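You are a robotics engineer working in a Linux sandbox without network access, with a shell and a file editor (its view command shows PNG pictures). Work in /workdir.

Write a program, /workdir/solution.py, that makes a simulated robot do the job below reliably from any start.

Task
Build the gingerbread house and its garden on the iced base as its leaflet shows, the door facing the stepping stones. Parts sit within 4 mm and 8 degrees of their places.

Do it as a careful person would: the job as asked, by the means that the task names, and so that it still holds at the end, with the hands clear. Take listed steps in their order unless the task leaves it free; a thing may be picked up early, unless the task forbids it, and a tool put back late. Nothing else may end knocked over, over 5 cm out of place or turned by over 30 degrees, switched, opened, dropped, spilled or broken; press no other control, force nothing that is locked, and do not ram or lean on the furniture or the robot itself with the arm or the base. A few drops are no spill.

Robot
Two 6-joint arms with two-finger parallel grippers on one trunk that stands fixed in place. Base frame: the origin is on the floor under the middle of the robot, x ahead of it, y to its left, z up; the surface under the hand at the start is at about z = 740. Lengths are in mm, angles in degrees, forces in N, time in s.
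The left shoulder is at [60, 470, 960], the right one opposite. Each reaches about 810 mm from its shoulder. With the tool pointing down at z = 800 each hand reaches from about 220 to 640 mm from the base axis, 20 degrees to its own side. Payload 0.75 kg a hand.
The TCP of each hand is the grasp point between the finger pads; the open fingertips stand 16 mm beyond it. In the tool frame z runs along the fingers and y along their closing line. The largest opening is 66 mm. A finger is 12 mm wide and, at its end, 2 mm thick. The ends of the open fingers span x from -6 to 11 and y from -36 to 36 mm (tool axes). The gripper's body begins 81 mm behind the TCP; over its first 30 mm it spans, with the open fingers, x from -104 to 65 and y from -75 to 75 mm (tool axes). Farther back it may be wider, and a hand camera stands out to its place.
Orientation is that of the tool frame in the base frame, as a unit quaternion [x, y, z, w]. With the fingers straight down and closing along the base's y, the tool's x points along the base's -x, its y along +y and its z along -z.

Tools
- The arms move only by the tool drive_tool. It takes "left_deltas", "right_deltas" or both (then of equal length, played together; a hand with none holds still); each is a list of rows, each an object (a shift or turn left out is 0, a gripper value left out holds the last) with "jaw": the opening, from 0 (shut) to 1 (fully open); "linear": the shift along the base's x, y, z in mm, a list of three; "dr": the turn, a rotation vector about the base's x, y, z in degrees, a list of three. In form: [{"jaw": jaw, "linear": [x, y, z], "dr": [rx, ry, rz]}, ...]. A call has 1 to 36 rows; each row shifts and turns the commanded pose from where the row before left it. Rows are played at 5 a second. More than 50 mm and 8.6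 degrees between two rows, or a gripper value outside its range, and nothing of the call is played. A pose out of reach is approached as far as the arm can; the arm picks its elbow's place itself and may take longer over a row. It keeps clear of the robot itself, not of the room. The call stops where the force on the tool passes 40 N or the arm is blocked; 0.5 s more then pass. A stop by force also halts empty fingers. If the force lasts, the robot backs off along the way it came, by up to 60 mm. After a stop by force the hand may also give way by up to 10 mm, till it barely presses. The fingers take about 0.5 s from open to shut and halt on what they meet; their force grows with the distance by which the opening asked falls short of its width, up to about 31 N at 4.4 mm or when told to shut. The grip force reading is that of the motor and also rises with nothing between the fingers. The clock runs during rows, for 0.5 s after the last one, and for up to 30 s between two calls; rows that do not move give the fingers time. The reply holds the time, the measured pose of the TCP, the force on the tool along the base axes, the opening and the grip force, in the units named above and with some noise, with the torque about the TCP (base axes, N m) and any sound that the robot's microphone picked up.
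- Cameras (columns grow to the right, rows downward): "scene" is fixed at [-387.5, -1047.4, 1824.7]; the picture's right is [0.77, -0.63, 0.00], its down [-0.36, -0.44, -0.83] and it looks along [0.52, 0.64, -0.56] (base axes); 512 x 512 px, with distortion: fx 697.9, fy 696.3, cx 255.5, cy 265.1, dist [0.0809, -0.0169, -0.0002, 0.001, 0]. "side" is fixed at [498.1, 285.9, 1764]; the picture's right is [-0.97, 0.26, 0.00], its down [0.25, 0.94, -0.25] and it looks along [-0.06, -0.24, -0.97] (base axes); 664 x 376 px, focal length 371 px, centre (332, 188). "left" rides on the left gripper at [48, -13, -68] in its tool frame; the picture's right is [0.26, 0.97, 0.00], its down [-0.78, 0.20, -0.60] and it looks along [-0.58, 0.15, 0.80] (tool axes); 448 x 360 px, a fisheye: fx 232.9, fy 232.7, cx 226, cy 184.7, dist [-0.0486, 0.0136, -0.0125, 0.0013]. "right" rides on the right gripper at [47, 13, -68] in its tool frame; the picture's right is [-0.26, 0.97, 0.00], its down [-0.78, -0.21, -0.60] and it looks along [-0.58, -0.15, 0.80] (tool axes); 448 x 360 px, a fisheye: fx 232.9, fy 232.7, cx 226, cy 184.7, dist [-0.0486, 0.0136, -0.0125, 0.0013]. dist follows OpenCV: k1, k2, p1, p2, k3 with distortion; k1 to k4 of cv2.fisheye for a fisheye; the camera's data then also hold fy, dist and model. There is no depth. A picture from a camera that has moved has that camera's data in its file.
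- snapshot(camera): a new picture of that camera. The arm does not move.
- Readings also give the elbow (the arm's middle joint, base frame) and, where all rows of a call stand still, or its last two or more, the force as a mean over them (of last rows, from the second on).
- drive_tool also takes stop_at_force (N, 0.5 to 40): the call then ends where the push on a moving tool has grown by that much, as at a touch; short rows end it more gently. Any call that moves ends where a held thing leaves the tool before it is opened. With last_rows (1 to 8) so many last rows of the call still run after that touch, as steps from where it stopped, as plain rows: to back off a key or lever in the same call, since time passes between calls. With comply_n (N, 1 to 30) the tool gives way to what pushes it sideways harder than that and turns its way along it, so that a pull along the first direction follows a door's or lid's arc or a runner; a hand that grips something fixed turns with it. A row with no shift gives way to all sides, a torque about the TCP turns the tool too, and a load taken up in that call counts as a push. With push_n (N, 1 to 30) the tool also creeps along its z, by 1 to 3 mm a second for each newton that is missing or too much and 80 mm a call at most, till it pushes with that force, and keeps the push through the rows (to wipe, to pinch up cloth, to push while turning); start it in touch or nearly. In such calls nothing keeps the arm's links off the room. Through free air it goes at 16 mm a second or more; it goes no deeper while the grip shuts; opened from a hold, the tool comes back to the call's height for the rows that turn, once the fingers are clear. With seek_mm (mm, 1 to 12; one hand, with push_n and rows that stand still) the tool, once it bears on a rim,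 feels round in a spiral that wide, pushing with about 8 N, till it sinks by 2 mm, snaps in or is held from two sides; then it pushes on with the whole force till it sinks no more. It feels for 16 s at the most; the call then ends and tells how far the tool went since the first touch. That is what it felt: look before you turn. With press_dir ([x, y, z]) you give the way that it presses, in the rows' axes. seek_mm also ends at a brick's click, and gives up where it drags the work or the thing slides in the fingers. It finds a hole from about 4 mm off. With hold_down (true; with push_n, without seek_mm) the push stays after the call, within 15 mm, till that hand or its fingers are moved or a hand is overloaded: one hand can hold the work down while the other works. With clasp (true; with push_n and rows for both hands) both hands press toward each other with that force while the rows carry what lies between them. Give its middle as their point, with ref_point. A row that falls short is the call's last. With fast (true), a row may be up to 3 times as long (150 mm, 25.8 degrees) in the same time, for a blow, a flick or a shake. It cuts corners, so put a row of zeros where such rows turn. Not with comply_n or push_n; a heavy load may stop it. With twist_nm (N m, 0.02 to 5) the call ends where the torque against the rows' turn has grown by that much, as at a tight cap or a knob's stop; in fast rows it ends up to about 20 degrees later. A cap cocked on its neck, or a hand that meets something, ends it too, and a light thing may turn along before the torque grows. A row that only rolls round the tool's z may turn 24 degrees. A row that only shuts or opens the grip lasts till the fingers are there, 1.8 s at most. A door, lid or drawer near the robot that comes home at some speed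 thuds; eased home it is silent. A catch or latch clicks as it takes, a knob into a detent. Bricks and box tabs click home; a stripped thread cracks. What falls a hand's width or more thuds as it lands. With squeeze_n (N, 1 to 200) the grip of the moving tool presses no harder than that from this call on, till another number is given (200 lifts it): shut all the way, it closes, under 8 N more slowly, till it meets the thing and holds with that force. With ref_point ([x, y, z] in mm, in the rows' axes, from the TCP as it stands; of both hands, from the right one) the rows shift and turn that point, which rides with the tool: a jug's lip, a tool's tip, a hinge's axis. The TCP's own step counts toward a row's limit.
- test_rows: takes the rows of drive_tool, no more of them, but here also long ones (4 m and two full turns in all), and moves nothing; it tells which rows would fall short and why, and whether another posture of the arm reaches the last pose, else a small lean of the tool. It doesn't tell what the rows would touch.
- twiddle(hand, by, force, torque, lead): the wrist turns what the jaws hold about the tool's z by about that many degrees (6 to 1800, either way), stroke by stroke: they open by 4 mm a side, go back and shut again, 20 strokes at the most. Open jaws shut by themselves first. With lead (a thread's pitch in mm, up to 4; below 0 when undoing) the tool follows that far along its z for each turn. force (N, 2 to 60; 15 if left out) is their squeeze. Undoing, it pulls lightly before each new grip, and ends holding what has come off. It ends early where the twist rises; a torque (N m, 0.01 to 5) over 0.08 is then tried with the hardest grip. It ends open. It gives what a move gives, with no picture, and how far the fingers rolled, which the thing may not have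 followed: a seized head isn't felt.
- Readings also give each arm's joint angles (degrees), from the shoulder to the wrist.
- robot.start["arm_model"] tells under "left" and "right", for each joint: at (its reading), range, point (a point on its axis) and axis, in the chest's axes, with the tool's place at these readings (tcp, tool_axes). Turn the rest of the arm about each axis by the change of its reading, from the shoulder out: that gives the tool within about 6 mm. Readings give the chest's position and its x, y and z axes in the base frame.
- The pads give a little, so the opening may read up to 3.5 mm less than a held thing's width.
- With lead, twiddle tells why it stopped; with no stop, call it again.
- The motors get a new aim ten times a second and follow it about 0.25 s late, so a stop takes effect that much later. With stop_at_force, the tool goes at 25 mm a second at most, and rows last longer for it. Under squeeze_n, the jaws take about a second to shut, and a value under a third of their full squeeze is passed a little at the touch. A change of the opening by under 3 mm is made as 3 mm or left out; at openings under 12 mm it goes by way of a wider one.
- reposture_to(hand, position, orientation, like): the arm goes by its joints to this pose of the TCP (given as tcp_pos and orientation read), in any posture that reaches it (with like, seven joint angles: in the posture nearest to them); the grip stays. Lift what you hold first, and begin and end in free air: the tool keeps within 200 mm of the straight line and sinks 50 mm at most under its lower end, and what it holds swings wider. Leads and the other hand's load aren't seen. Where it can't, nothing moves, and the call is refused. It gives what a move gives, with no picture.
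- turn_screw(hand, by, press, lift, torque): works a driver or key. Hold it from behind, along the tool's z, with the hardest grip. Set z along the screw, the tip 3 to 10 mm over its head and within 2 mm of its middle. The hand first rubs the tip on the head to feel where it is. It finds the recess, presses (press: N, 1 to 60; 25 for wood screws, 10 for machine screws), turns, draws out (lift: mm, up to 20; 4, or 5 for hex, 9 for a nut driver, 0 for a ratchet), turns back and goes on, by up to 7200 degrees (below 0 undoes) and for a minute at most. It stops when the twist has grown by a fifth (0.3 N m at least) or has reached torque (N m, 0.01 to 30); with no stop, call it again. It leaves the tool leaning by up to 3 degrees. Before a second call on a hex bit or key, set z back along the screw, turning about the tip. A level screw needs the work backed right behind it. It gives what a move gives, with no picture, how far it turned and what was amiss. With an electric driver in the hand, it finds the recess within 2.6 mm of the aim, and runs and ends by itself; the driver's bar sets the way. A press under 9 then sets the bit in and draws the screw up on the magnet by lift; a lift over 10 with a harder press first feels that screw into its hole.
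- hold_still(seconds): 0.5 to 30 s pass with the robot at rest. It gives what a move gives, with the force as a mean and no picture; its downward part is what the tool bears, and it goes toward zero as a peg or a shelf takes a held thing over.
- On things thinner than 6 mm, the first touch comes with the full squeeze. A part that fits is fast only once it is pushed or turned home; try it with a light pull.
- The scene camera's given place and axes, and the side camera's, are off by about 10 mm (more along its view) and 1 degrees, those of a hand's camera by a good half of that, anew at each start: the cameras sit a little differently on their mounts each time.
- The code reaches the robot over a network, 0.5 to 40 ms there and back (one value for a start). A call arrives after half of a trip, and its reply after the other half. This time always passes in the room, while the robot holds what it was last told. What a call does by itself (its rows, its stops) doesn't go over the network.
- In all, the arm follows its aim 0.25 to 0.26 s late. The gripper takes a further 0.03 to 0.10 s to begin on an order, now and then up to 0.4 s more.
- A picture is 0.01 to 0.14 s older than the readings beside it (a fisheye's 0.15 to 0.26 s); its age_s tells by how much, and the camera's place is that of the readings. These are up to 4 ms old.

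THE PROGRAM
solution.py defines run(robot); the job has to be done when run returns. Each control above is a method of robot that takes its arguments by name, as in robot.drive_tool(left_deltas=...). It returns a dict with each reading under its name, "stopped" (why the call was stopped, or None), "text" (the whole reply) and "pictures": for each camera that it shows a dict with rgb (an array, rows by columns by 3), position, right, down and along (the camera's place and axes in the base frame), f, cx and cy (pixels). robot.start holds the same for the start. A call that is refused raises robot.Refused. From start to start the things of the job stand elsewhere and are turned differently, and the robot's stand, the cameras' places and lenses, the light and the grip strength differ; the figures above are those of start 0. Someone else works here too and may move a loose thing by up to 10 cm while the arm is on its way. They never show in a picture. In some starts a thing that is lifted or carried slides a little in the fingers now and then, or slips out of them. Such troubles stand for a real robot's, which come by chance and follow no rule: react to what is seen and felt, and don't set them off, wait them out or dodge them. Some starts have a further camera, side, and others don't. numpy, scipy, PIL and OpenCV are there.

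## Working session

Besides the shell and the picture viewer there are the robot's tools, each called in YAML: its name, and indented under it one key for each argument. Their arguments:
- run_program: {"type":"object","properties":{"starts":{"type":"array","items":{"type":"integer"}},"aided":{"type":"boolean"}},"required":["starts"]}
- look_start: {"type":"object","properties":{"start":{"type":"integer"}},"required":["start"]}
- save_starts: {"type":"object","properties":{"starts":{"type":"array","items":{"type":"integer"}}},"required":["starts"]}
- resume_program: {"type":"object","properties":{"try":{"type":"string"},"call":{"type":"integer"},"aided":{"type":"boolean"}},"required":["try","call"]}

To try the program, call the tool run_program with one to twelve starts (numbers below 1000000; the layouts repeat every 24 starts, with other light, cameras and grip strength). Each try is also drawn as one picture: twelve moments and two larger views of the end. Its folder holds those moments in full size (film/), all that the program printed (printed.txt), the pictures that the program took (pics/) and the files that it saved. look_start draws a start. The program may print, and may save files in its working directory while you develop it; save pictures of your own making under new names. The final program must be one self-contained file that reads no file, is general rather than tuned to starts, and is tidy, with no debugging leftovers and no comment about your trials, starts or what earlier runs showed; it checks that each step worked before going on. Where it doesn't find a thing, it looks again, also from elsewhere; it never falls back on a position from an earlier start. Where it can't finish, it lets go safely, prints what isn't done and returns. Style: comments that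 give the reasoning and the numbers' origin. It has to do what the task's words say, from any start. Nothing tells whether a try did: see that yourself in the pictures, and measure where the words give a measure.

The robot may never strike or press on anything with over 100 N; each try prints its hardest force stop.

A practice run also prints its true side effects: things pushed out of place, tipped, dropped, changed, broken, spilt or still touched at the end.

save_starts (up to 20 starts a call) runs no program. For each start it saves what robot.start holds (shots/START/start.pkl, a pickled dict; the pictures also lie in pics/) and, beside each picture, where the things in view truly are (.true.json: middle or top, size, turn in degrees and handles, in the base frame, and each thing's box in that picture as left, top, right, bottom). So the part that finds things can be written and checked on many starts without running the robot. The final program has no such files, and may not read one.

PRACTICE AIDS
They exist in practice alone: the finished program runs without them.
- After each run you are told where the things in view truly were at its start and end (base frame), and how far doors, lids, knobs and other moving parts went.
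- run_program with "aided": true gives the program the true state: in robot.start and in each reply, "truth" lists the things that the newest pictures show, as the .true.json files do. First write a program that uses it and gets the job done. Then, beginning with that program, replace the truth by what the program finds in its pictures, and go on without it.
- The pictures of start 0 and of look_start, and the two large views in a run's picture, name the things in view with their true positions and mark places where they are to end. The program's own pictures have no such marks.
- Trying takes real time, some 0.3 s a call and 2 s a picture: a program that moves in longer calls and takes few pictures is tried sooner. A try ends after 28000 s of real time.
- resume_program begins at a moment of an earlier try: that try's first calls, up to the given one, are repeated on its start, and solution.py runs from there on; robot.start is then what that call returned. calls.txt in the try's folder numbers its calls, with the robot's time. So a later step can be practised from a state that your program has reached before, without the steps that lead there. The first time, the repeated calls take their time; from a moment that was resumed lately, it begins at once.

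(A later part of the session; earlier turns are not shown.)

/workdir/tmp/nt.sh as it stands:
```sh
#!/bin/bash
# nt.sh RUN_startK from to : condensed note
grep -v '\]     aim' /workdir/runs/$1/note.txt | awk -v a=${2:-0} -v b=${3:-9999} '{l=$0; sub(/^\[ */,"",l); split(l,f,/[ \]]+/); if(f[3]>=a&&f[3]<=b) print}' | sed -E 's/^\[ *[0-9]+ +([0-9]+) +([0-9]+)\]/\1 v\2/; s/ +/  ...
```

```bash
cd /workdir; for r in runs/029_* runs/030_* runs/031_*; do echo $r; grep "GRIP" $r/note.txt | sed -E 's/^\[[^]]*\] GRIP //' | cut -c1-260 | head -14; done | head -80; sed -n '/^def rd/,$p' runs/031_start105/solution.py | head -40; sed -n '/^def run(robot)/,$p' $(ls -d runs/029_* | head -1)/solution.py | tail -32
```

```text
runs/029_start104
footed tree [(np.float64(4.5), 25)] 5.8:4(0.9s) 5.8:3 5.8:4 |
footed tree [(np.float64(3.5), 25)] 5.5:9(1.6s) 5.5:10 5.5:9 |
footed tree [(np.float64(2.5), 25)] 5.3:13(1.6s) 5.3:13 5.3:14 |
footed tree [(np.float64(3.5), 10)] 5.3:21(2.3s) 5.5:10 5.5:9 |
footed tree [(np.float64(2.5), 15)] 5.3:14(1.8s) 5.3:14 5.3:13 |
footed tree [(np.float64(4.5), 15), (0, 15)] 5.3:5(2.3s) 5.8:5 5.8:6 | 5.3:12(0.9s) 5.3:12 5.3:13 |
footed tree [(np.float64(4.5), 20), (0, 20)] 5.8:6(1.6s) 5.8:5 5.8:5 | 5.0:22(0.9s) 5.0:22 5.0:22 |
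footed tree [(0, 7)] 5.5:7(3.0s) 5.5:7 5.5:7 |
footed tree [(0, 12)] 5.5:11(1.9s) 5.5:11 5.5:11 |
footed tree [(0, 18)] 5.0:21(1.6s) 5.0:21 5.0:21 |
footed tree [(0, 25), (0, 12), (0, 25)] 5.0:22(0.9s) 5.0:22 5.0:22 | 5.5:12(1.2s) 5.5:12 5.5:12 | 5.0:22(1.2s) 5.0:21 5.0:22 |
empty 3.5 5.5:10
empty 2.5 5.3:14
wall [(np.float64(5.5), 25)] 6.5:4(0.9s) 6.5:4 6.5:3 |
runs/029_start105
runs/029_start108
candy stick [(np.float64(8.0), 7)] 8.3:6(2.3s) 8.3:6 8.3:6 |
candy stick [(np.float64(7.5), 7)] 8.0:11(2.4s) 8.0:11 8.0:11 |
candy stick [(np.float64(7.0), 7)] 8.2:6(2.3s) 8.2:7 8.2:7 |
candy stick [(np.float64(6.0), 7)] 8.4:5(2.3s) 8.4:5 8.4:5 |
candy stick [(np.float64(7.0), 4)] 7.6:32(2.6s) 8.3:6 8.3:6 |
candy stick [(0, 4)] 8.4:5(2.5s) 8.4:5 8.4:5 |
candy stick [(0, 7)] 8.4:4(2.3s) 8.4:4 8.4:4 |
candy stick [(0, 7)] 7.4:31(2.6s) 8.2:9 8.2:8 |
candy stick [(0, 9)] 8.3:6(2.5s) 8.3:6 8.3:6 |
empty 3.5 2.8:0
empty 2.5 3.6:0
runs/030_start105
shut left 4.3:33 right 66.0:0
shut left 4.0:33 right 66.0:0
    arm=b.take(b.loose(kind),costs); say('GRIP took',kind,rd(arm))
shut left 5.0:33 right 66.0:0
shut left 5.0:32 right 66.0:0
    arm=b.take(b.loose(kind),costs); say('GRIP took',kind,rd(arm))
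shut left 4.7:33 right 66.0:0
shut left 4.7:33 right 66.0:0
    arm=b.take(b.loose(kind),costs); say('GRIP took',kind,rd(arm))
shut left 4.3:33 right 66.0:0
shut left 4.3:33 right 66.0:0
    arm=b.take(b.loose(kind),costs); say('GRIP took',kind,rd(arm))
runs/030_start108
shut left 3.8:33 right 66.0:0
shut left 3.8:33 right 66.0:0
    arm=b.take(b.loose(kind),costs); say('GRIP took',kind,rd(arm))
shut left 5.0:33 right 66.0:0
shut left 5.0:33 right 66.0:0
    arm=b.take(b.loose(kind),costs); say('GRIP took',kind,rd(arm))
shut left 4.6:33 right 66.0:0
shut left 4.4:32 right 66.0:0
    arm=b.take(b.loose(kind),costs); say('GRIP took',kind,rd(arm))
shut left 4.1:33 right 66.0:0
shut left 4.0:33 right 66.0:0
    arm=b.take(b.loose(kind),costs); say('GRIP took',kind,rd(arm))
runs/031_start105
shut left 4.3:34 right 66.0:0
shut left 4.0:33 right 66.0:0
took footed tree left 4.0:33
relaxed left 4.7:6
relaxed left 4.7:6
shut right 3.7:33 left 4.3:7
shut right 3.7:33 left 4.3:4
passed 1 footed tree right 3.7:32
relaxed right 3.7:33
relaxed right 3.7:33
    MODE[0]=mode; b.hand_over(arm,costs); arm=b.other(arm); say('GRIP passed',mode,kind,rd(arm))
    f(s,0,200); say('GRIP shut',rd(s),rd(o)); s.play([s.order]*4); say('GRIP shut',rd(s),rd(o))
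shut left 5.0:32 right 30.4:0
shut left 5.0:33 right 30.4:0
runs/031_start108
shut left 3.8:34 right 66.0:0
shut left 3.8:33 right 66.0:0
took footed tree left 3.7:33
relaxed left 3.7:33
relaxed left 3.7:33
    MODE[0]=mode; b.hand_over(arm,costs); arm=b.other(arm); say('GRIP passed',mode,kind,rd(arm))
    f(s,0,200); say('GRIP shut',rd(s),rd(o)); s.play([s.order]*4); say('GRIP shut',rd(s),rd(o))
shut left 5.0:33 right 2.0:33
shut left 5.0:33 right 2.0:33
took fence left 5.0:33
def rd(arm): arm.play([arm.order]) if 'left_finger_gap' not in NOW['last'] else 0; r=NOW['last']; return '%s %.1f:%.0f'%(arm.name,r[arm.name+'_finger_gap'],r[arm.name+'_grip_force'])
@wrap_method(Arm,'grip')
def _(f,s,gap,squeeze=18.0):
    if gap==0:
        o=B0[0].other(s)
        if o.load and MODE[0]==1:
            f(o,o.width-2.6,200); say('GRIP relaxed',rd(o)); o.play([o.order]*2); say('GRIP relaxed',rd(o))
        f(s,0,200); say('GRIP shut',rd(s),rd(o)); s.play([s.order]*4); say('GRIP shut',rd(s),rd(o))
    else: f(s,gap,200)
B0=[]
def run(robot):
    b=Builder(Spy(robot)); B0.append(b); b.prepare(); b.drag(b.rack,np.array([-100.,0,0])); b.find_holder(b.rack)
    for kind in ('footed tree','fence','pointed tree','wall'):
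        try:
            costs=dict.fromkeys(b.arms,0*LAYING[kind]+GRASPS[kind].costs)
            arm=b.take(b.loose(kind),costs); say('GRIP took',kind,rd(arm))
            for mode in (1,1,0,0):
                MODE[0]=mode; b.hand_over(arm,costs); arm=b.other(arm); say('GRIP passed',mode,kind,rd(arm))
            t=arm.load; b.travel(arm,shift(330,-330*arm.sign*-1 if 0 else -300,800)@aim(35*arm.sign)) if arm.name=='right' else b.travel(arm,shift(280,200,830)@aim(35*arm.sign))
            arm.load=None; arm.grip(30); b.things.remove(t)
        except Exception:
            say(traceback.format_exc())
            for arm in b.arms:
                if arm.load: b.things.remove(arm.load); arm.load=None; arm.grip(30)
    finish()
HOUSE=['wall','window gable','door gable','roof','candy stick']; GARDEN=[k for k in RESTS if k not in HOUSE]
def run(robot):
    setup(robot); b=Builder(Spy(robot))
    try: b.work(); b.wind_up(); after(b); say('TODO',[k for k,_ in b.todo()])
    except Exception: say(traceback.format_exc()); b.snap(b.arms[0])
    finish()
BASES={0: (505, 56), 1: (556, 67), 2: (472, 41), 3: (449, 77), 4: (506, 42), 5: (544, 73), 6: (509, 30), 7: (552, -20), 8: (552, -70), 9: (447, -7), 10: (509, -70), 11: (556, -12), 12: (566, 28), 13: (527, -49), 14: (538, 37), 15: (531, -86), 16: (632, -109), 17: (537, 42), 18: (535, -165), 19: (536, -48), 20: (538, -41), 21: (538, 41), 22: (539, 89), 23: (563, -21)}
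def setup(robot): pass
def run(robot):
    b=Builder(Spy(robot)); b.prepare(); b.arrange()
    for kind in ('footed tree','wall','candy stick'):
        try:
            things=b.loose(kind); costs=dict.fromkeys(b.arms,0*LAYING[kind])
            plan=b.plan_pick(things,costs); b.inspect(plan[0]); thing,arm,grasp,w=b.plan_pick(plan[:1],costs)
            tool=thing.pose@grasp; op=b.opening(tool,w,b.standing(thing))
            b.travel(arm,tool@shift(z=-BACK),op)
            for back in (36,25,14,0): arm.glide(tool@shift(z=-back),6); arm.settle(tool@shift(z=-back),1.5)
            def rd(): r=NOW['last']; return '%.1f:%.0f'%(arm.gap,r[arm.name+'_grip_force'])
            opts=[[(w-1.5,25)],[(w-2.5,25)],[(w-3.5,25)],[(w-2.5,10)],[(w-3.5,15)],[(w-1.5,15),(0,15)],[(w-1.5,20),(0,20)],[(0,7)],[(0,12)],[(0,18)],[(0,25),(0,12),(0,25)]]
            if kind=='candy stick': opts=[[(w-1,7)],[(w-1.5,7)],[(w-2,7)],[(w-3,7)],[(w-2,4)],[(0,4)],[(0,7)],[(0,7)],[(0,9)]]
            for seq in opts:
                out=[]
                for jaw,sq in seq:
                    t=NOW['t']; arm.grip(jaw,sq); out.append(rd()+'(%.1fs)'%(NOW['t']-t))
                    for _ in range(2): arm.play([arm.order]*2); out.append(rd())
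                    out.append('|')
                say('GRIP',kind,seq,*out); arm.grip(op)
            arm.glide(tool@shift(z=-BACK),7)
            for jaw in (3.5,2.5):
                arm.grip(jaw,25); say('GRIP empty',jaw,rd()); arm.grip(op)
        except Exception: say(traceback.format_exc())
    finish()
```

```bash
cd /workdir; tmp/nt.sh 034_start132 185 | grep -v "confirm\|sight_base\|follow\|review\|take_stock\|verify SEATED" | cut -c1-140 | head -90
```

```text
1144 v186 inspect footed tree [409 247 779]m0.18 n187 [-3.4 0.3 0.1 2.9 0.1 0.5]
1152 v187 pregrasp m0.34 n71 [-6.8 1.3 0.2 -3.1 -0.5 -1.2]
1161 v187 closed 4.0/6 force 30.7 [1 -0.1 0.9 0.1 0.1 0]
1164 v188 gauge v1 try0 m0.60 n51 [-3.3 0 0 -1.8 -3.3 -0.2] 
1164 v188 pick True footed tree [409 244 801] left tilt 22 gap 3.6 slack 42
1174 v189 gauge v1 try0 m0.64 n48 [-1 0.8 1.7 -1.5 0.1 -1.2] 
1184 v191 gauge v2 try0 m0.65 n106 [3.5 -0.2 -2.2 -1.9 3 -2.2] 
1184 v191 lower footed tree left tilt 17 slack 3
1193 v193 gauge v2 try0 m0.59 n102 [-0.1 0.2 0.1 -1.7 -0.2 -2.1] AT [-3.2 -1 9.1 0.1 0.7 -0.2]
1197 v195 gauge v2 try0 m0.68 n103 [0.1 0 -0.2 -1.8 -0.1 -2] 
1197 v195 lower footed tree left tilt 20 slack 5
1207 v197 gauge v2 try0 m0.60 n102 [0.3 0.1 0 -1.7 0.5 -2] AT [-3.9 -2.3 9.9 -0.4 0 -0]
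1212 v199 gauge v2 try0 m0.64 n103 [-0.3 -0.3 0.1 -2.1 -0.2 -1.3] 
1212 v199 lower footed tree left tilt 20 slack 4
1219 v201 gauge v2 try0 m0.58 n102 [0.1 0.1 -0.1 -1.8 0.6 -2] AT [-4.3 -1.6 9.1 0.4 -0 0.7]
1224 v203 gauge v2 try0 m0.64 n103 [0.2 -0.1 0 -2 -0.2 -1.5] 
1224 v203 lower footed tree left tilt 20 slack 3
1231 v205 gauge v2 try0 m0.57 n102 [-0.3 -0.1 0.5 -1.7 0.5 -2] AT [-2.5 -0.9 8.9 0.4 -0.1 0.4]
1236 v207 gauge v2 try0 m0.67 n104 [-0 -0.2 -0.6 -2 -0.9 -1.9] 
1236 v207 lower footed tree left tilt 20 slack 5
1247 v209 gauge v2 try0 m0.65 n102 [0.1 -0.6 -0.1 -0.7 0.1 -0.7] AT [-3.6 0.8 9.4 0.7 0.2 -1.5]
1251 v211 gauge v2 try0 m0.62 n102 [-0.1 0 0.4 -1.8 0.2 -2] 
1251 v211 lower footed tree left tilt 20 slack 5
1261 v213 gauge v2 try0 m0.67 n101 [-0 -0.1 -0.2 -1.9 0.3 -1.5] AT [-3.3 -1.9 11.6 -0.5 0.2 -0.4]
1265 v215 gauge v2 try0 m0.66 n102 [0.2 -0.1 -0.3 -1.9 -0.5 -1.9] 
1265 v215 lower footed tree left tilt 21 slack 5
1276 v217 gauge v2 try0 m0.60 n100 [-0.1 0.1 0.2 -1.5 0.9 -2.2] AT [-2.5 -1 9.3 0.1 -0.3 0.1]
1281 v219 gauge v2 try0 m0.66 n104 [0 -0 -0 -1.7 -0.5 -2] 
1281 v219 lower footed tree left tilt 21 slack 5
1289 v221 gauge v2 try0 m0.62 n100 [-0.1 0.1 0.2 -1.5 0.3 -2.1] AT [-4.1 -1 11.2 -0 0.1 -0]
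1294 v223 gauge v2 try0 m0.65 n100 [-0.2 -0.2 0.1 -2.1 0.4 -1.1] 
1294 v223 lower footed tree left tilt 21 slack 5
1305 v225 gauge v2 try0 m0.59 n101 [0.2 0.3 -0.1 -1.6 -0.1 -2.1] AT [-3 -1.4 11.3 0.7 0.4 0.6]
1309 v227 gauge v2 try0 m0.58 n103 [-0.1 -0.1 -0.2 -0.8 -0.4 -1.5] 
1309 v227 lower footed tree left tilt 21 slack 6
1317 v229 gauge v2 try0 m0.65 n100 [-0 0.2 0.3 -1.6 0.5 -1.9] AT [-3.7 -1.7 12.3 -1.2 0 0.6]
1322 v231 gauge v2 try0 m0.63 n101 [0.1 -0.4 -0.4 -2.1 -0.3 -1.1] 
1322 v231 lower footed tree left tilt 21 slack 7
1330 v233 gauge v2 try0 m0.59 n100 [0 0.1 -0.1 -1.5 0.5 -2.1] AT [-4.3 -1.5 9.2 0.7 0.1 0.8]
1334 v235 gauge v2 try0 m0.65 n100 [-0.1 -0.2 0.3 -2.2 -0.2 -1.2] 
1334 v235 lower footed tree left tilt 21 slack 5
1344 v237 gauge v2 try0 m0.58 n99 [0.1 -0.2 -0.2 -2 0.5 -1.5] AT [-2 -1.5 9.2 -0 0.1 0.4]
1347 v237 step TROUBLE the footed tree does not go in [('step', 2706), ('build_in', 2671), ('seat', 2440)]
1431 v252 gauge v2 try0 m0.69 n126 [-0.6 -0.1 -0.4 -1.8 -0.9 -1.1] 
1438 v252 pregrasp m0.69 n126 [-0.6 -0.1 -0.4 -1.8 -0.9 -1.1]
1448 v252 closed 4.3/6 force 3.1 [0.7 -0.8 -1 -0.1 0.1 0]
1453 v252 hand_over [487 56 916]
1464 v254 gauge v2 try0 m0.54 n130 [1.5 -0.3 0 1.2 0.1 2.2] 
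1468 v254 pregrasp m0.54 n130 [1.5 -0.3 0 1.1 0.1 2.2]
1482 v254 closed 20.5/6 force 0.0 [2.6 0.8 -41.1 0.1 0.2 0]
1482 v254 hand_over TROUBLE the footed tree was missed [('hand_over', 2282), ('close_on', 2194)]
1584 v270 gauge v2 try0 m0.59 n138 [1.1 -0.2 0.6 1.4 0.1 2.8] 
1591 v270 pregrasp m0.59 n138 [1 -0 0.5 1.2 -0 2.5]
1606 v270 closed 21.2/6 force 0.1 [1.6 1.3 -41.4 -0.2 -0.1 0.2]
1606 v270 hand_over TROUBLE the footed tree was missed [('hand_over', 2282), ('close_on', 2194)]
1690 v284 gauge v2 try0 m0.51 n132 [-1.4 -0.2 -0.7 2.4 -0.4 3.2] 
1696 v284 pregrasp m0.51 n132 [-1.4 -0.2 -0.7 2.1 -0.5 3]
1709 v284 closed 21.6/6 force 0.0 [1.4 -1.6 -40.8 0.2 -0 0.2]
1709 v284 hand_over TROUBLE the footed tree was missed [('hand_over', 2282), ('close_on', 2194)]
1709 v284 Traceback (most recent call last):
1710 v285 end; waited 1971 cpu 139 calls 1267 rss 431
```

```bash
cd /workdir && wc -l src/*.py && cat src/f_arm.py && cat tmp/nt.sh
```

```text
   129 src/a_maths.py
    72 src/b_kin.py
   207 src/c_shapes.py
   146 src/d_edges.py
   361 src/e_vision.py
   179 src/f_arm.py
   211 src/g_bench.py
    58 src/h_calibrate.py
   308 src/i_survey.py
    89 src/j_grasps.py
   404 src/k_plan.py
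   313 src/l_handle.py
   270 src/m_build.py
  2747 total


# ---------------------------------------------------------------------------------------------
# One arm
# ---------------------------------------------------------------------------------------------

# Plates need a firm hold, or they turn between the pads. Sweets crack under the full squeeze, and
# soft ones keep a dent from 7 N on, which a light squeeze passes a little at the touch.
SQUEEZE = {**dict.fromkeys(PLATES, 25.0),
           'roof': 7.0, 'candy stick': 7.0, 'lollipop': 6.0, 'stem': 4.0, 'cap': 4.0}
# The squeezes of two hands add up, and from about 55 N they crush a plate. A first touch may come
# with the full squeeze whatever limit is set, so a taker only shuts to this opening: 6 to 15 N.
LIGHT = 3.6


class Arm(Chain):
    """Drives the true tool pose: the joint readings plus `zero`, which calibration finds."""
    # Measured against the readings: a joint sticks till its order leads it by so many degrees.
    STICK = np.array([0.15, 0.9, 0.35, 0.15, 0.19, 0.14])

    def __init__(self, robot, name):
        super().__init__(name)
        self.robot, self.name = robot, name
        self.zero, self.trim, self.stick = np.zeros(6), np.zeros(6), self.STICK
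        self.load, self.hold = None, None   # the thing in the hand, and its pose in the tool frame
        self.grasp, self.width = None, 0.0   # the tool's pose on it as meant, and its width there
        self.faults = 0   # how often the load has failed to go in with this hold
        self.claim = None   # postures that the other arm has to keep out of
        self.read(robot.start)
        picture = robot.start['pictures'][name]
        camera = shift(*picture['position'])
        camera[:3, :3] = Rotation.from_matrix(
            np.transpose([picture[axis] for axis in ('right', 'down', 'along')])).as_matrix()
        self.mount = self.given_mount = inverse(self.pose) @ camera
        self.home = shift(300, -300 * self.sign, 1000) @ aim(35 * self.sign)
        self.order = self.pose   # the pose that the robot is commanded to

    def read(self, reply):
        """The joint angles come rounded to 0.1 degrees; the tool's reading sharpens them."""
        q = np.delete(reply[f'{self.name}_joint angles'], 2)
        tool = shift(*reply[f'{self.name}_tcp_pos'])
        tool[:3, :3] = Rotation.from_quat(reply[f'{self.name}_orientation']).as_matrix()
        self.reading = q + np.linalg.lstsq(
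            np.vstack([np.eye(6), self.jacobian(q)]),
            np.r_[np.zeros(6), difference(self.forward(q), tool)], rcond=None)[0]
        self.gap, self.force = reply[f'{self.name}_finger_gap'], reply[f'{self.name}_grip_force']
        if self.load:
            self.load.pose = self.pose @ self.hold

    @property
    def q(self):
        return self.reading + self.zero

    @property
    def pose(self):
        return self.forward(self.q)

    def balls(self, q=None, gap=None, loaded=True):
        """The hand, the forearm and the load as balls in the room, for one or many postures."""
        frames = self.links(self.q if q is None else q)
        hand = hand_balls(self.gap if gap is None else gap)
        if self.load and loaded:
            hand = np.vstack([hand, carried(self.hold, PART_BALLS[self.load.kind])])
        return np.concatenate([carried(frames[-1], hand), carried(frames[2], FOREARM_BALLS)], -2)

    def reserved(self):
        """The balls where the arm is, and where it has said that it is about to go."""
        postures = self.q if self.claim is None else np.vstack([self.q, self.claim])
        return self.balls(postures).reshape(-1, 4)

    def holds(self, width):
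        """Whether the fingers stand on something that wide. The pads give by some millimetres."""
        return 0.6 * width - 2 < self.gap < width + 2.5

    def check_load(self):
        if self.load and not self.holds(self.width):
            self.load.lost, self.load = True, None
            raise Trouble(f'the {self.name} hand has lost its load')

    def anchor(self):
        """Command the arm, in absolute terms, to where it stands.

        Rows are relative, and the robot drops without a word what it cannot do of them: near a
        limit, near itself, after a stop. All later rows would then be off by as much.
        """
        q = np.clip(self.solve(self.pose), JOINT_LOW, JOINT_HIGH)
        order = self.order_for(q)
        with contextlib.suppress(self.robot.Refused):   # the other hand may be too near
            self.read(self.robot.reposture_to(
                hand=self.name, position=order[:3, 3].tolist(),
                orientation=Rotation.from_matrix(order[:3, :3]).as_quat().tolist(),
                like=np.insert(q - self.zero, 2, 0).tolist()))
            self.order = order

    def play(self, orders, gap=None, lag=35.0, **options):
        """Send poses (as the robot reads them) as rows. The tool may trail them by `lag`."""
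        rows, poses = [], [self.order]
        for order in orders:
            step = difference(poses[-1], order)
            count = int(max(norm(step[:3]) / 49, norm(step[3:]) / 8.5)) + 1
            row = {'linear': (step[:3] / count).tolist(), 'dr': (step[3:] / count).tolist()}
            rows += [row if gap is None else {**row, 'jaw': min(gap / OPEN, 1.0)}] * count
            poses += [moved(order, -step * k / count) for k in reversed(range(count))]
        for first in range(0, len(rows), 36):
            reply = self.robot.drive_tool(**{f'{self.name}_deltas': rows[first:first + 36]},
                                          **options)
            self.read(reply)
            self.order = poses[min(first + 36, len(rows))]
            behind = apart(self.order, self.forward(self.reading)) > lag
            if reply['stopped'] or behind:
                self.order = self.forward(self.reading)
                self.anchor()
            self.check_load()
            if reply['stopped'] or behind:
                raise Trouble(f'the {self.name} arm did not get there: {reply["stopped"] or "it lags"}')

    def order_for(self, q, lead=0.0):
        """The order that holds the joints at q, where shoulder and elbow sag under the arm."""
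        frames = self.links(q)
        levers = [norm(frames[-1][..., :2, 3] + 3 * frames[4][..., :2, 3]
                       - 4 * frames[k][..., :2, 3]) / 4 for k in (1, 2)]
        sag = np.multiply.outer(levers[0], [0, -0.002, 0, 0, 0, 0])
        sag += np.multiply.outer(levers[1], [0, 0, -0.0014, 0, 0, 0])
        return self.forward(q - self.zero + sag + self.trim + lead)

    def follow(self, path, gap=None, free=True):
        """Go through joint postures, one a row, leading each joint by its friction.

        In free air, what a joint misses by tells its sag and its friction at this place.
        """
        ways = np.transpose([courses(steps) for steps in np.diff([self.q, *path], axis=0).T])
        orders = list(self.order_for(path, self.stick * ways))
        # The last row takes the lead off again, or the joints would creep on.
        self.play(orders + [orders[-1], self.order_for(path[-1])], gap)
        if free and apart(self.forward(path[-1]), self.pose) < 9:   # else something held it back
            miss = 0.25 * np.clip(path[-1] - self.q, -0.6, 0.6)
            self.trim += miss
            self.stick = np.clip(self.stick + miss * ways[-1], 0.5 * self.STICK, 2 * self.STICK)

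    def straight(self, pose, pace):
        """Postures along the straight line to a pose, `pace` mm a row and slower at its end."""
        step = difference(self.pose, pose)
        rows = max(norm(step[:3]) / pace, norm(step[3:]) / min(pace, 7.0))
        return self.solve(np.array([moved(self.pose, step * share) for share in eased(rows)]))

    def glide(self, pose, pace=10.0, free=True):
        self.follow(self.straight(pose, pace), free=free)

    def settle(self, pose, within):
        """Try again, a few times at most. Each try scatters by 0.7 mm sideways and 1 mm in height."""
        for _ in range(3):
            if norm(difference(self.pose, pose) * [1, 1, 0.6, 1, 1, 1]) > within:
                self.follow(self.solve(pose)[None])

    def grip(self, gap, squeeze=18.0):
        self.play([self.order], gap, squeeze_n=squeeze)

    def shut_on(self, kind, width, shared):
        """Returns whether the fingers have met the part, which the other hand may hold as well."""
        if shared and kind in PLATES and width < 8:
            self.grip(LIGHT, 200)
            self.play([self.order] * 2)
            return self.force > 2.5 and self.holds(width)
        gap = self.gap
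        self.grip(0, min(SQUEEZE[kind], 10) if shared else SQUEEZE[kind])
        return self.gap < gap - 2 and self.holds(width)


def courses(steps):
    """For each of a joint's steps: the way it is going, or 0 where it hardly goes anywhere."""
    runs = np.r_[0, np.cumsum(np.diff(np.sign(steps)) != 0)]
    return np.clip(np.bincount(runs, steps)[runs] / 0.05, -1, 1)


def eased(rows):
    """Shares of a way that takes `rows` rows at full speed, with a soft start and a softer end."""
    speeds = np.r_[0.4, 0.75, np.ones(int(max(np.ceil(rows - 2.4), 0))), 0.7, 0.4, 0.15]
    speeds = speeds if rows > 1.2 else np.array([0.5, 0.5, 0.2])
    return np.cumsum(speeds) / speeds.sum()
#!/bin/bash
# nt.sh RUN_startK from to : condensed note
grep -v '\]     aim' /workdir/runs/$1/note.txt | awk -v a=${2:-0} -v b=${3:-9999} '{l=$0; sub(/^\[ */,"",l); split(l,f,/[ \]]+/); if(f[3]>=a&&f[3]<=b) print}' | sed -E 's/^\[ *[0-9]+ +([0-9]+) +([0-9]+)\]/\1 v\2/; s/ +/ /g; s/\[ /[/g; s/ \]/]/g; s/\.( |\])/\1/g' | cut -c1-${W:-170}
```

```bash
cd /workdir && cat src/l_handle.py
```

```text
# ---------------------------------------------------------------------------------------------
# Handling
# ---------------------------------------------------------------------------------------------

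class Handler(Planner):
    """Single actions. Each checks its outcome and raises Trouble if that is not as meant."""

    def opening(self, tool, width, things):
        """The widest handy opening that keeps the fingers off the neighbours."""
        gaps = np.minimum(width + np.array([26, 20, 15, 11, 7]), OPEN)
        room = self.clearance(carried(tool, hand_balls(gaps)), things)
        return gaps[np.argmax(room >= min(room[-1] - 0.5, 5))]

    def close_on(self, arm, thing, grasp, width):
        """Go in along the fingers, in steps too short to harm what they may land on, and shut them."""
        tool, gap, shared = thing.pose @ grasp, arm.gap, self.other(arm).load is thing
        for back, pace, within in ((BACK - 6, 10, 2.5), (25, 8, 4), (14, 8, 1.8), (0, 5, 1.4)):
            goal = tool @ shift(z=-back)
            arm.glide(goal, pace)
            arm.settle(goal, within)
            blocked = (inverse(goal) @ arm.pose)[2, 3] < -4.5
            if blocked:
                break
        if blocked or not arm.shut_on(thing.kind, width, shared):
            arm.grip(gap)
            arm.glide(tool @ shift(z=-BACK))
            thing.lost = not shared
            raise Trouble(f'the {thing.kind} was missed')
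        arm.load, arm.hold, arm.grasp, arm.width = thing, inverse(grasp), grasp, width
        thing.seat, arm.faults = None, 0

    def let_go(self, arm, gap=None):
        """Take the tension out of the arm, open, and back off along the fingers."""
        gap, other = gap or self.opening(arm.pose, arm.width, self.standing()), self.other(arm)
        arm.follow(arm.q[None], free=False)
        thing, arm.load = arm.load, None
        arm.grip(gap)
        if other.load is thing and thing.kind in PLATES:
            other.grip(0, 200)
        arm.glide(arm.pose @ shift(z=-BACK - 8), 7)

    def lift(self, arm):
        """Raise a load by 24 mm: straight up, or if it lay, on a slant that shuns what is built."""
        ways = 24 * np.vstack([Z, Z + 0.6 * turn(2, span(0, 330, 30))[:, :3, 0]])
        steps = np.multiply.outer([0.4, 1], np.c_[ways, np.zeros(len(ways))])
        balls = arm.balls()[:-len(FOREARM_BALLS)] + steps[:, :, None]
        room = np.minimum(gap_to(balls, self.built()).min(0), 10)
        best = 0 if arm.load.pose[2, 2] > 0.7 else np.argmax(room > room.max() - 1.5)
        arm.glide(moved(arm.pose, ways[best]), 6)

    def pick(self, thing, arm, grasp, width, trust):
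        """Take a part up, unless a last look speaks against its pose and that is not trusted."""
        tool = thing.pose @ grasp
        self.travel(arm, tool @ shift(z=-BACK), self.opening(tool, width, self.standing(thing)))
        leaning = upright(thing.kind, thing.pose)
        fit = self.refit(thing.kind, thing.pose, [self.snap(arm)], [thing], [1 if leaning else 0.5])
        if fit.share > 0.4 and misfit(thing, fit.pose)[0] < (14 if leaning else 5):
            thing.pose = fit.pose
        elif fit.count > 15 and not trust:
            return False
        self.close_on(arm, thing, grasp, width)
        self.lift(arm)
        self.gauge(arm, [self.snap(arm)])
        return True

    def gauge(self, arm, views):
        """Measure how the load sits in the hand; returns whether it was made out."""
        pose = (self.find_lollipop if arm.load.kind == 'lollipop' else self.find_load)(arm, views)
        if pose is not None:
            arm.hold, arm.load.pose = inverse(arm.pose) @ pose, pose
        return pose is not None

    def find_load(self, arm, views):
        """A load can slide and turn between the pads."""
        kind, pads, fits = arm.load.kind, shift(TIP_X, 0, 8), []
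        slip = difference(pads, arm.hold @ arm.grasp @ pads)
        spread = np.array([2, 1, 2, 3, 4, 3])
        if kind in ('candy stick', 'stem') or kind in PLATES and arm.width < 8:
            # Its faces lie flush with the pads, whatever earlier pictures have made of it.
            slip, spread = slip * [1, 0, 1, 0, 1, 0], np.array([2, 0.8, 2, 0.9, 3, 0.9])
        guess = arm.pose @ pads @ nudge(slip) @ inverse(arm.grasp @ pads)
        for loose in (1, 2, 4, 8):
            fits.append(Fit(kind, guess, views, spread * [loose, 1, loose, 1, loose, 1],
                            self.standing(), arm.pose @ pads))
            if fits[-1].match > (0.65 if loose < 4 else 0.4):
                break
        best = max(fits, key=lambda fit: fit.match - 0.04 * fits.index(fit))
        return best.pose if best.match > 0.4 else None

    def find_lollipop(self, arm, views):
        """Its ball rolls any way between the pads. The first view, the hand's own, places the ball;
        it takes a second one to tell how far the stick leans toward that camera.
        """
        if unseen('lollipop', arm.hold):
            return None
        ball = Fit('lollipop', arm.load.pose, views[:1], [1.5, 1, 1.5, 0.01, 0.01, 0.01],
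                   self.standing(), moved(arm.pose, (arm.load.pose - arm.pose)[:3, 3]),
                   {'glaze': EDGES['lollipop']['orange']})
        pose, scores = find_stick(views, ball.pose)
        return pose if ball.match > 0.4 and scores.sum() > 0.13 * len(views) else None

    def hand_over(self, giver, seat_costs):
        taker, thing = self.other(giver), giver.load
        grasp, width = self.plan_pass(giver, seat_costs)
        self.travel(giver, self.plan_meeting(giver, grasp, width))
        views, bound = [self.snap(giver)], taker.solve(thing.pose @ grasp)

        def wish(ways, q):
            return across(giver.pose, 0)(ways, q) + np.abs(q - bound).max(1) / 45

        with contextlib.suppress(Trouble):
            views.append(self.look(thing.centre, [taker], (170, 220, 280, 350), wish, [thing], False))
        self.gauge(giver, views)
        grasp, width = self.plan_pass(giver, seat_costs, taker_only=True)
        self.travel(taker, thing.pose @ grasp @ shift(z=-BACK - 15), width + 16, shoo=False)
        self.close_on(taker, thing, grasp, width)
        self.let_go(giver, giver.width + 16)
        taker.check_load()

    def put_down(self, arm, pose):
        """Set the load down on the table or in the rack. If the fingers get there first, it falls
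        the last bit.
        """
        def tool(height):
            tool = pose @ inverse(arm.hold)
            lowest = np.min(carried(tool, hand_balls(arm.gap)) @ [0, 0, 1, -1])
            return raised(tool, height + max(TABLE - lowest, 0))

        thing = arm.load
        self.travel(arm, tool(25))
        views = [self.snap(arm)]
        self.gauge(arm, views)
        if apart(arm.pose, tool(25)) > 70:
            raise Trouble(f'the {thing.kind} has shifted in the hand')
        if upright(thing.kind, pose):   # feel for the slot, farther to its sides each time
            rack = self.fit('rack', self.rack.pose, views, [self.rack], 0.5).pose
            for pose in rack @ inverse(self.rack.pose) @ pose @ shift(y=[0, 1, -1, 2, -2, 3, -3]):
                arm.glide(tool(15), 4)
                arm.settle(tool(15), 1.2)
                arm.glide(tool(6), 3, free=False)
                if (arm.pose - tool(6))[2, 3] < 2.6:
                    break
            else:
                raise Trouble(f'the {thing.kind} does not go into the rack')
        arm.glide(tool(5), 6)
        arm.glide(tool(-1.5), 3, free=False)
        self.let_go(arm)
        thing.pose = pose

    def put_away(self, arm):
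        """A step toward a free hand. A plate held by its faces cannot be laid flat: it is racked."""
        kind = arm.load.kind
        if kind not in PLATES or arm.width > 8:
            return self.put_down(arm, self.plan_put_down(arm))
        places = self.rack_places(kind)
        cost, pose = min((self.plan_seating(arm, place) for place in places),
                         key=lambda offer: offer[0] + self.whim())
        if np.isfinite(cost):
            return self.put_down(arm, pose)
        return self.hand_over(arm, {each: np.min([self.offers(each, kind, place).min(1)
                                                  for place in places], axis=0) for each in self.arms})

    def sight_base(self, views):
        """Follow the base if it has moved; then take each view's own error out by it."""
        loads = [arm.load for arm in self.arms if arm.load]
        fit = self.fit('base', self.base.pose, views, [self.base])
        if fit.match < 0.4 and fit.count > 30 + 40 * self.setbacks:   # a glimpse may mislead
            raise Trouble('the base is no longer where it was')
        if fit.match > 0.4 and fit.count > 30:
            self.place_base(flat(*fit.pose[:2, 3], yaw_of(fit.pose), self.base.pose[2, 3]))
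        for view in views:
            fit = Fit('base', self.base.pose, [view], [0.7, 0.7, 0.7, 0.15, 0.15, 0.15],
                      self.standing(self.base) + loads)
            view.pose = self.base.pose @ inverse(fit.pose) @ view.pose

    def watch(self, arm, watchers, seat=None):
        """Bring the base's pose and the load's up to date; returns whether the load was made out.

        After a catch at a seat, also see that what the load is to rest on still stands.
        """
        views = [self.snap(each) for each in watchers]
        self.sight_base(views)
        for thing in self.bearers(arm.load.kind, seat) if seat is not None else ():
            fit = self.refit(thing.kind, thing.pose, views, [thing], [1])
            if fit.count > 25 and (fit.match < 0.3 or misfit(thing, fit.pose)[1] > 9):
                raise Trouble(f'the {thing.kind} has been knocked')
        return self.gauge(arm, views)

    def lower(self, arm, seat, watchers, catches):
        """One try at bringing the load down into its seat. Where it catches, it bears only with
        what 4 mm of the soft arm give, some 3 N, and the pictures show that it has stayed behind.
        """
        # The pictures may mislead by some tenths of a millimetre: the aim spirals outward.
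        load, stray = arm.load, np.sqrt(catches) * turn(2, 137.5 * catches)[:3, 0]
        stray *= 0.55 if load.kind == 'lollipop' else 0.35
        stages = [inverse(self.base.pose) @ np.array(poses)
                  for poses in self.plan_entry(arm, moved(self.base.pose @ seat, stray))]
        feet = load.middle + np.outer([1, -1], FOOT.get(load.kind, 0) * X)
        feet -= load.size[2] * Z * bool(GATES[load.kind])

        def tool(place, height=0):
            return raised(self.base.pose @ place, height) @ inverse(arm.hold)

        # A move down through free air tells the friction for the last bit, which goes the same way.
        arm.glide(tool(stages[0][0], 16), 5)
        arm.glide(tool(stages[0][0], 7), 4)
        arm.settle(tool(stages[0][0], 7), 1.3)
        for places in stages:
            for place in places:
                arm.glide(tool(place), 5 if ENTRY[load.kind] > 20 else 3, free=False)
            vital = load.kind in PLATES or load.kind == 'lollipop' and places is stages[0]
            if not self.watch(arm, watchers) and vital:
                return False
            heights, aims = (apply(each, feet)[:, 2] for each in (load.pose, self.base.pose @ place))
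            behind = (heights - aims)[aims < aims.min() + 1].max()
            if behind > (4.5 if places is stages[-1] else 2.4):
                return False
            if load.kind == 'lollipop' and misfit(load, self.base.pose @ seat)[1] > 10:
                return False   # its end has landed beside the hole, and the ball has rolled
        aside = norm((load.centre - apply(self.base.pose @ seat, load.middle))[:2])
        return (aside < (min(1.6 + 0.4 * catches, 3) if load.kind == 'roof' else 3)   # it has no guide
                and misfit(load, self.base.pose @ seat)[1] < (10 if load.kind in ('cap', 'lollipop') else 6))

    def seat(self, arm, seat):
        """Build the load in at its seat on the base, and return pictures of it.

        If the load turns out to sit wrong in the hand for that, it is kept and there are none.
        """
        thing, helper, entry = arm.load, self.other(arm), ENTRY[arm.load.kind]
        hover = entry + 13
        arm.faults += 1

        def suits(most=180.0):
            nonlocal seat
            cost, pose = self.plan_seating(arm, self.base.pose @ seat)
            seat = inverse(self.base.pose) @ pose
            return (np.isfinite(cost + unseen(thing.kind, arm.hold))
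                    and norm(difference(thing.pose, pose)[3:]) <= most)

        def tool(height):
            return raised(self.base.pose @ seat @ inverse(arm.hold), height)

        # First from above all that is built, in case the base was moved meanwhile.
        suits()
        top = max(each.centre[2] + 50 for each in [self.base, *self.riders(self.base)])
        self.travel(arm, arm.lifted(tool(0), max(top - (self.base.pose @ seat)[2, 3], entry + 25)))
        seen = self.watch(arm, [arm])
        if not suits() or thing.kind == 'lollipop' and not seen:
            return []
        self.travel(arm, tool(hover))
        tilted = self.base.pose @ seat @ turn(1, entry_tilt(thing.kind) * np.array([-1, 0, 1]))
        arm.claim = arm.solve(np.array([*tilted @ inverse(arm.hold), tool(0) @ shift(z=-BACK)]))
        target = apply(self.base.pose @ seat, PART_BALLS[thing.kind][:, :3]) + entry * Z
        wish = across(tool(0))
        if thing.kind == 'roof':
            wish = from_side(tool(0)[:3] @ arm.hold[:, 2], 0.1)
        elif thing.kind == 'lollipop':   # from low down, and crosswise to the hand's own camera
            wish = across(turn(2, heading((tool(0) @ arm.mount)[:3, 3] - target[0])), 0.45, 0.2)
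        watchers = [arm]
        try:
            with contextlib.suppress(Trouble):
                watchers.append(self.post(target, [helper], wish=wish, but=[thing], shoo=False))
            for catches in range(12):
                seen = self.watch(arm, watchers, seat if catches else None)
                if not suits(25) or thing.kind == 'lollipop' and not seen:
                    return []
                if self.lower(arm, seat, watchers, catches):
                    self.let_go(arm)
                    thing.seat, thing.pose = seat, self.base.pose @ seat
                    return [self.snap(each) for each in watchers]
                arm.glide(raised(arm.pose, hover - (arm.pose - tool(0))[2, 3]), 5, free=False)
                arm.anchor()
            arm.faults += 1
            raise Trouble(f'the {thing.kind} does not go in')
        finally:
            arm.claim = None

    def bearers(self, kind, seat):
        """The built-in parts on which a part at this seat rests."""
        return [thing for thing in self.built()
                if kind in BEARS.get(thing.kind, ()) and norm((thing.seat - seat)[:2, 3]) < 62]

    def drag(self, holder, step):
        """Wedge the shut fingertips into a free slot and draw the holder along with them."""
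        arm, tool = self.plan_drag(holder, step)
        self.travel(arm, tool @ shift(z=-BACK), 0)
        fit = self.fit(holder.kind, holder.pose, [self.snap(arm)], [holder], 0.5)
        if fit.match < 0.3:
            raise Trouble(f'the {holder.kind} is no longer where it was')
        tool = fit.pose @ inverse(holder.pose) @ tool
        arm.glide(raised(tool, 9))
        arm.settle(raised(tool, 9), 1.2)
        arm.glide(raised(tool, -9), 4, free=False)   # the tips wedge some 5 mm deep, under about 5 N
        start, lead = arm.pose, np.zeros(3)
        shares = [*np.linspace(0, 1, int(norm(step) / 20) + 2)[1:], 1, 1]
        try:
            for share in shares if start[2, 3] < tool[2, 3] - 1 else ():
                goal = moved(tool, share * step)
                arm.play([arm.order_for(arm.solve(raised(moved(goal, lead), -12)))], lag=90)
                # The soft arm trails by some 25 mm; the order leads it by as much.
                lead = np.clip(lead + 0.5 * (goal - arm.pose)[:3, 3] * [1, 1, 0], -40, 40)
        except Trouble:   # it has jammed; the rest of the way is planned anew
            self.idle += 3
        self.shift_holder(holder, moved(holder.pose, (arm.pose - start)[:3, 3] * [1, 1, 0]))
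        arm.anchor()
        arm.glide(raised(arm.pose, 30), 6)

    def shift_holder(self, holder, pose):
        for thing in self.riders(holder):
            thing.pose = pose @ inverse(holder.pose) @ thing.pose
        holder.pose = pose
```

```bash
cd /workdir && cat tmp/e16.py tmp/dbg.py tmp/s1.py; grep -n -i -B3 -A8 "left the tool" runs/034_start124/calls.txt | head -80; ls runs/034_start124
```

```text
def trace(cls,name,show=lambda s,a,r:''):
    @wrap_method(cls,name)
    def _(f,s,*a,**k):
        try: r=f(s,*a,**k)
        except Trouble as e:
            if not hasattr(e,'told'): e.told=1; say(name,'TROUBLE',e,[(x.name,x.lineno) for x in traceback.extract_tb(e.__traceback__) if x.name not in('_','<lambda>')])
            raise
        t=show(s,a,r)
        if t is not None: say(name,t)
        return r
def tinfo(t): return '%s %s'%(t.kind,t.centre.round())
trace(Handler,'pick',lambda s,a,r:'%s %s %s tilt %.0f gap %.1f slack %.0f'%(r,tinfo(a[0]),a[1].name,angle_between(a[1].pose[:3,2],-Z),a[1].gap,a[1].slack(a[1].pose)))
trace(Handler,'hand_over',lambda s,a,r:'%s'%s.other(a[0]).pose[:3,3].round()); trace(Handler,'put_down',lambda s,a,r:a[1][:3,3].round()); trace(Handler,'drag',lambda s,a,r:'%s %s'%(tinfo(a[0]),a[1]))
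trace(Builder,'find_holder',lambda s,a,r:'%s %.0f'%(tinfo(a[0]),yaw_of(a[0].pose)))
LASTFIT=[]
@wrap_method(Fit,'__init__')
def _(f,s,*a,**k): f(s,*a,**k); LASTFIT.append(s); del LASTFIT[:-12]
def finfo(f): return 'm%.2f n%d %s'%(f.match,f.count,f.step.round(1))
STK=[]
_fs=find_stick
def find_stick(views,pose):
    r=_fs(views,pose); STK[:]=['sc %s turn %.0f'%(r[1],angle_between(r[0][:3,2],pose[:3,2]))]; return r
@wrap_method(Handler,'gauge')
def _(f,s,arm,views):
    LASTFIT.clear(); STK.clear(); r=f(s,arm,views); b=max(LASTFIT,key=lambda x:x.match-.03*LASTFIT.index(x)); at=''
    if LOW:
        Q=inverse(s.base.pose@LOW[0])@arm.load.pose
        at='AT %s'%difference(np.eye(4),Q).round(1) if not STK else 'TIP %s lean %.0f'%((apply(Q,-BALL*Z)+BALL*Z).round(1),angle_between(Q[:3,2],Z))
    say('  gauge v%d'%len(views),'' if r else 'UNSEEN','try%d'%LASTFIT.index(b),finfo(b),*STK,at); return r
trace(Handler,'sight_base',lambda s,a,r:None if min(f.match for f in LASTFIT[-1-len(a[0]):])>.7 and max(norm(f.step[:3]) for f in LASTFIT[-1-len(a[0]):])<2 else ' | '.join('m%.2f n%d %s'%(f.match,f.count,f.step[:3].round(1)) for f in LASTFIT[-1-len(a[0]):]))
trace(Builder,'inspect',lambda s,a,r:tinfo(a[0])+finfo(LASTFIT[-1]))
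trace(Builder,'verify',lambda s,a,r:('SEATED ' if a[0].seat is not None else 'UNSEATED ')+tinfo(a[0])+finfo(LASTFIT[-1]))
trace(Builder,'review',lambda s,a,r:'done')
def after(b): pass
trace(Builder,'follow',lambda s,a,r:tinfo(a[0])+finfo(LASTFIT[-1]))
trace(Builder,'take_stock',lambda s,a,r:'missing %s'%s.missing)
trace(Builder,'prepare',lambda s,a,r:'missing %s %s'%(s.missing,[tinfo(t) for t in s.things if t.kind not in PLATES]))
trace(Builder,'step',lambda s,a,r:None)
@wrap_method(Handler,'close_on')
def _(f,s,arm,thing,grasp,width):
    say('  pregrasp',finfo(LASTFIT[-1]))
    try: f(s,arm,thing,grasp,width)
    finally: say('  closed %.1f/%.0f force %.1f'%(arm.gap,width,NOW['last'][arm.name+'_grip_force']),difference(np.eye(4),inverse(thing.pose@grasp)@arm.pose).round(1))
LOW=[]
@wrap_method(Handler,'lower')
def _(f,s,arm,seat,*a):
    LOW.append(seat); say('lower',arm.load.kind,arm.name,'tilt %.0f slack %.0f'%(angle_between(arm.pose[:3,2],-Z),arm.slack(arm.pose))); B[:]=[s]
    try: return f(s,arm,seat,*a)
    finally: LOW.clear()
B=[]
@wrap_method(Arm,'glide')
def _(f,s,goal,*a,**k):
    f(s,goal,*a,**k)
    if LOW:
        P=inverse(B[0].base.pose@LOW[0]); say('    aim',(P@goal@s.hold)[:3,3].round(1),'err',difference(P@goal@s.hold,P@s.load.pose).round(1))
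@wrap_method(Surveyor,'confirm')
def _(f,s,fit):
    r=f(s,fit); say('confirm',fit.thing.kind,fit.thing.centre.round(),round(fit.match,2),bool(r),finfo(LASTFIT[-1]),len(LASTFIT[-1].views)); return r
SKIP=[]; LIMIT=[1e9]; MAXSET=[99]
@wrap_method(Planner,'todo')
def _(f,s): return [p for p in f(s) if p[0] not in SKIP]
@wrap_method(Builder,'step')
def _(f,s):
    if NOW['t']>LIMIT[0] or s.setbacks>MAXSET[0]: raise TimeoutError('time')
    pickle.dump(dict(views=VIEWS,moves=MOVES),open('log.pkl','wb'))
    try: return f(s)
    except Trouble: raise
    except Exception: say(traceback.format_exc()); raise
def layout(robot):
    b=[t for t in robot.start['truth'] if 'base' in t['name']][0]['centre']
    return min(BASES,key=lambda k:norm(np.array(BASES[k])-b[:2]))
HOUSE=['wall','window gable','door gable','roof','candy stick']; GARDEN=[k for k in RESTS if k not in HOUSE]
def run(robot):
    setup(robot); b=Builder(Spy(robot))
    try: b.work(); b.wind_up(); after(b); say('TODO',[k for k,_ in b.todo()])
    except Exception: say(traceback.format_exc()); b.snap(b.arms[0])
    finish()
BASES={0: (505, 56), 1: (556, 67), 2: (472, 41), 3: (449, 77), 4: (506, 42), 5: (544, 73), 6: (509, 30), 7: (552, -20), 8: (552, -70), 9: (447, -7), 10: (509, -70), 11: (556, -12), 12: (566, 28), 13: (527, -49), 14: (538, 37), 15: (531, -86), 16: (632, -109), 17: (537, 42), 18: (535, -165), 19: (536, -48), 20: (538, -41), 21: (538, 41), 22: (539, 89), 23: (563, -21)}


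# ---- development only ----
import resource, pickle, time, traceback, os
np.set_printoptions(precision=2,suppress=True,linewidth=170)
NOTE=open('note.txt','w'); T0=time.time(); VIEWS=[]; MOVES=[]; NOW={'t':0,'calls':0,'wait':0}
def say(*a): print('[%4.0f %4.0f %3d]'%(time.time()-T0,NOW['t'],len(VIEWS)),*a,file=NOTE,flush=True)
class Spy:
    def __init__(s,r): s.r=r; s.start=r.start; s.Refused=r.Refused
    def __getattr__(s,n):
        def f(**kw):
            t=time.time()
            try: r=getattr(s.r,n)(**kw)
            except s.Refused as e: say('REFUSED',n,str(e)[:110]); raise
            NOW['wait']+=time.time()-t; NOW['calls']+=1; NOW['t']=r.get('t',NOW['t']); NOW['last']=r
            if r.get('stopped'): say('STOP',r['stopped'])
            return r
        return f
def wrap_method(cls,name):
    def deco(g):
        f=getattr(cls,name); setattr(cls,name,lambda s,*a,**k:g(f,s,*a,**k))
    return deco
@wrap_method(Bench,'snap')
def _(f,s,arm):
    v=f(s,arm); v.index=len(VIEWS); r=NOW['last']; p=r['pictures'][arm.name]
    VIEWS.append(dict(pic={**p,'rgb':cv2.imencode('.png',p['rgb'])[1]},pose=v.pose,hands=v.hands,balance=v.balance,arm=arm.name,reading=arm.reading,zero=arm.zero,mount=arm.mount,truth=r.get('truth'),
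        things=[(t.kind,t.pose.copy(),t.seat is not None,any(a.load is t for a in s.arms)) for t in s.things],call=NOW['calls'],t=NOW['t']))
    return v
@wrap_method(Arm,'follow')
def _(f,s,path,*a,**k):
    q0=s.q; f(s,path,*a,**k); MOVES.append((s.name,q0,path[-1],s.q,s.trim.copy(),np.diff(np.vstack([q0,path]),axis=0)[-1],len(path)))
def finish():
    pickle.dump(dict(views=VIEWS,moves=MOVES),open('log.pkl','wb')); say('end; waited %.0f cpu %.0f calls %d rss %d'%(NOW['wait'],time.process_time(),NOW['calls'],resource.getrusage(0).ru_maxrss/1024))
def setup(robot):
    LIMIT[0]=3400; MAXSET[0]=3
calls.txt
film
film.png
log.pkl
note.txt
pics
printed.txt
solution.py
```

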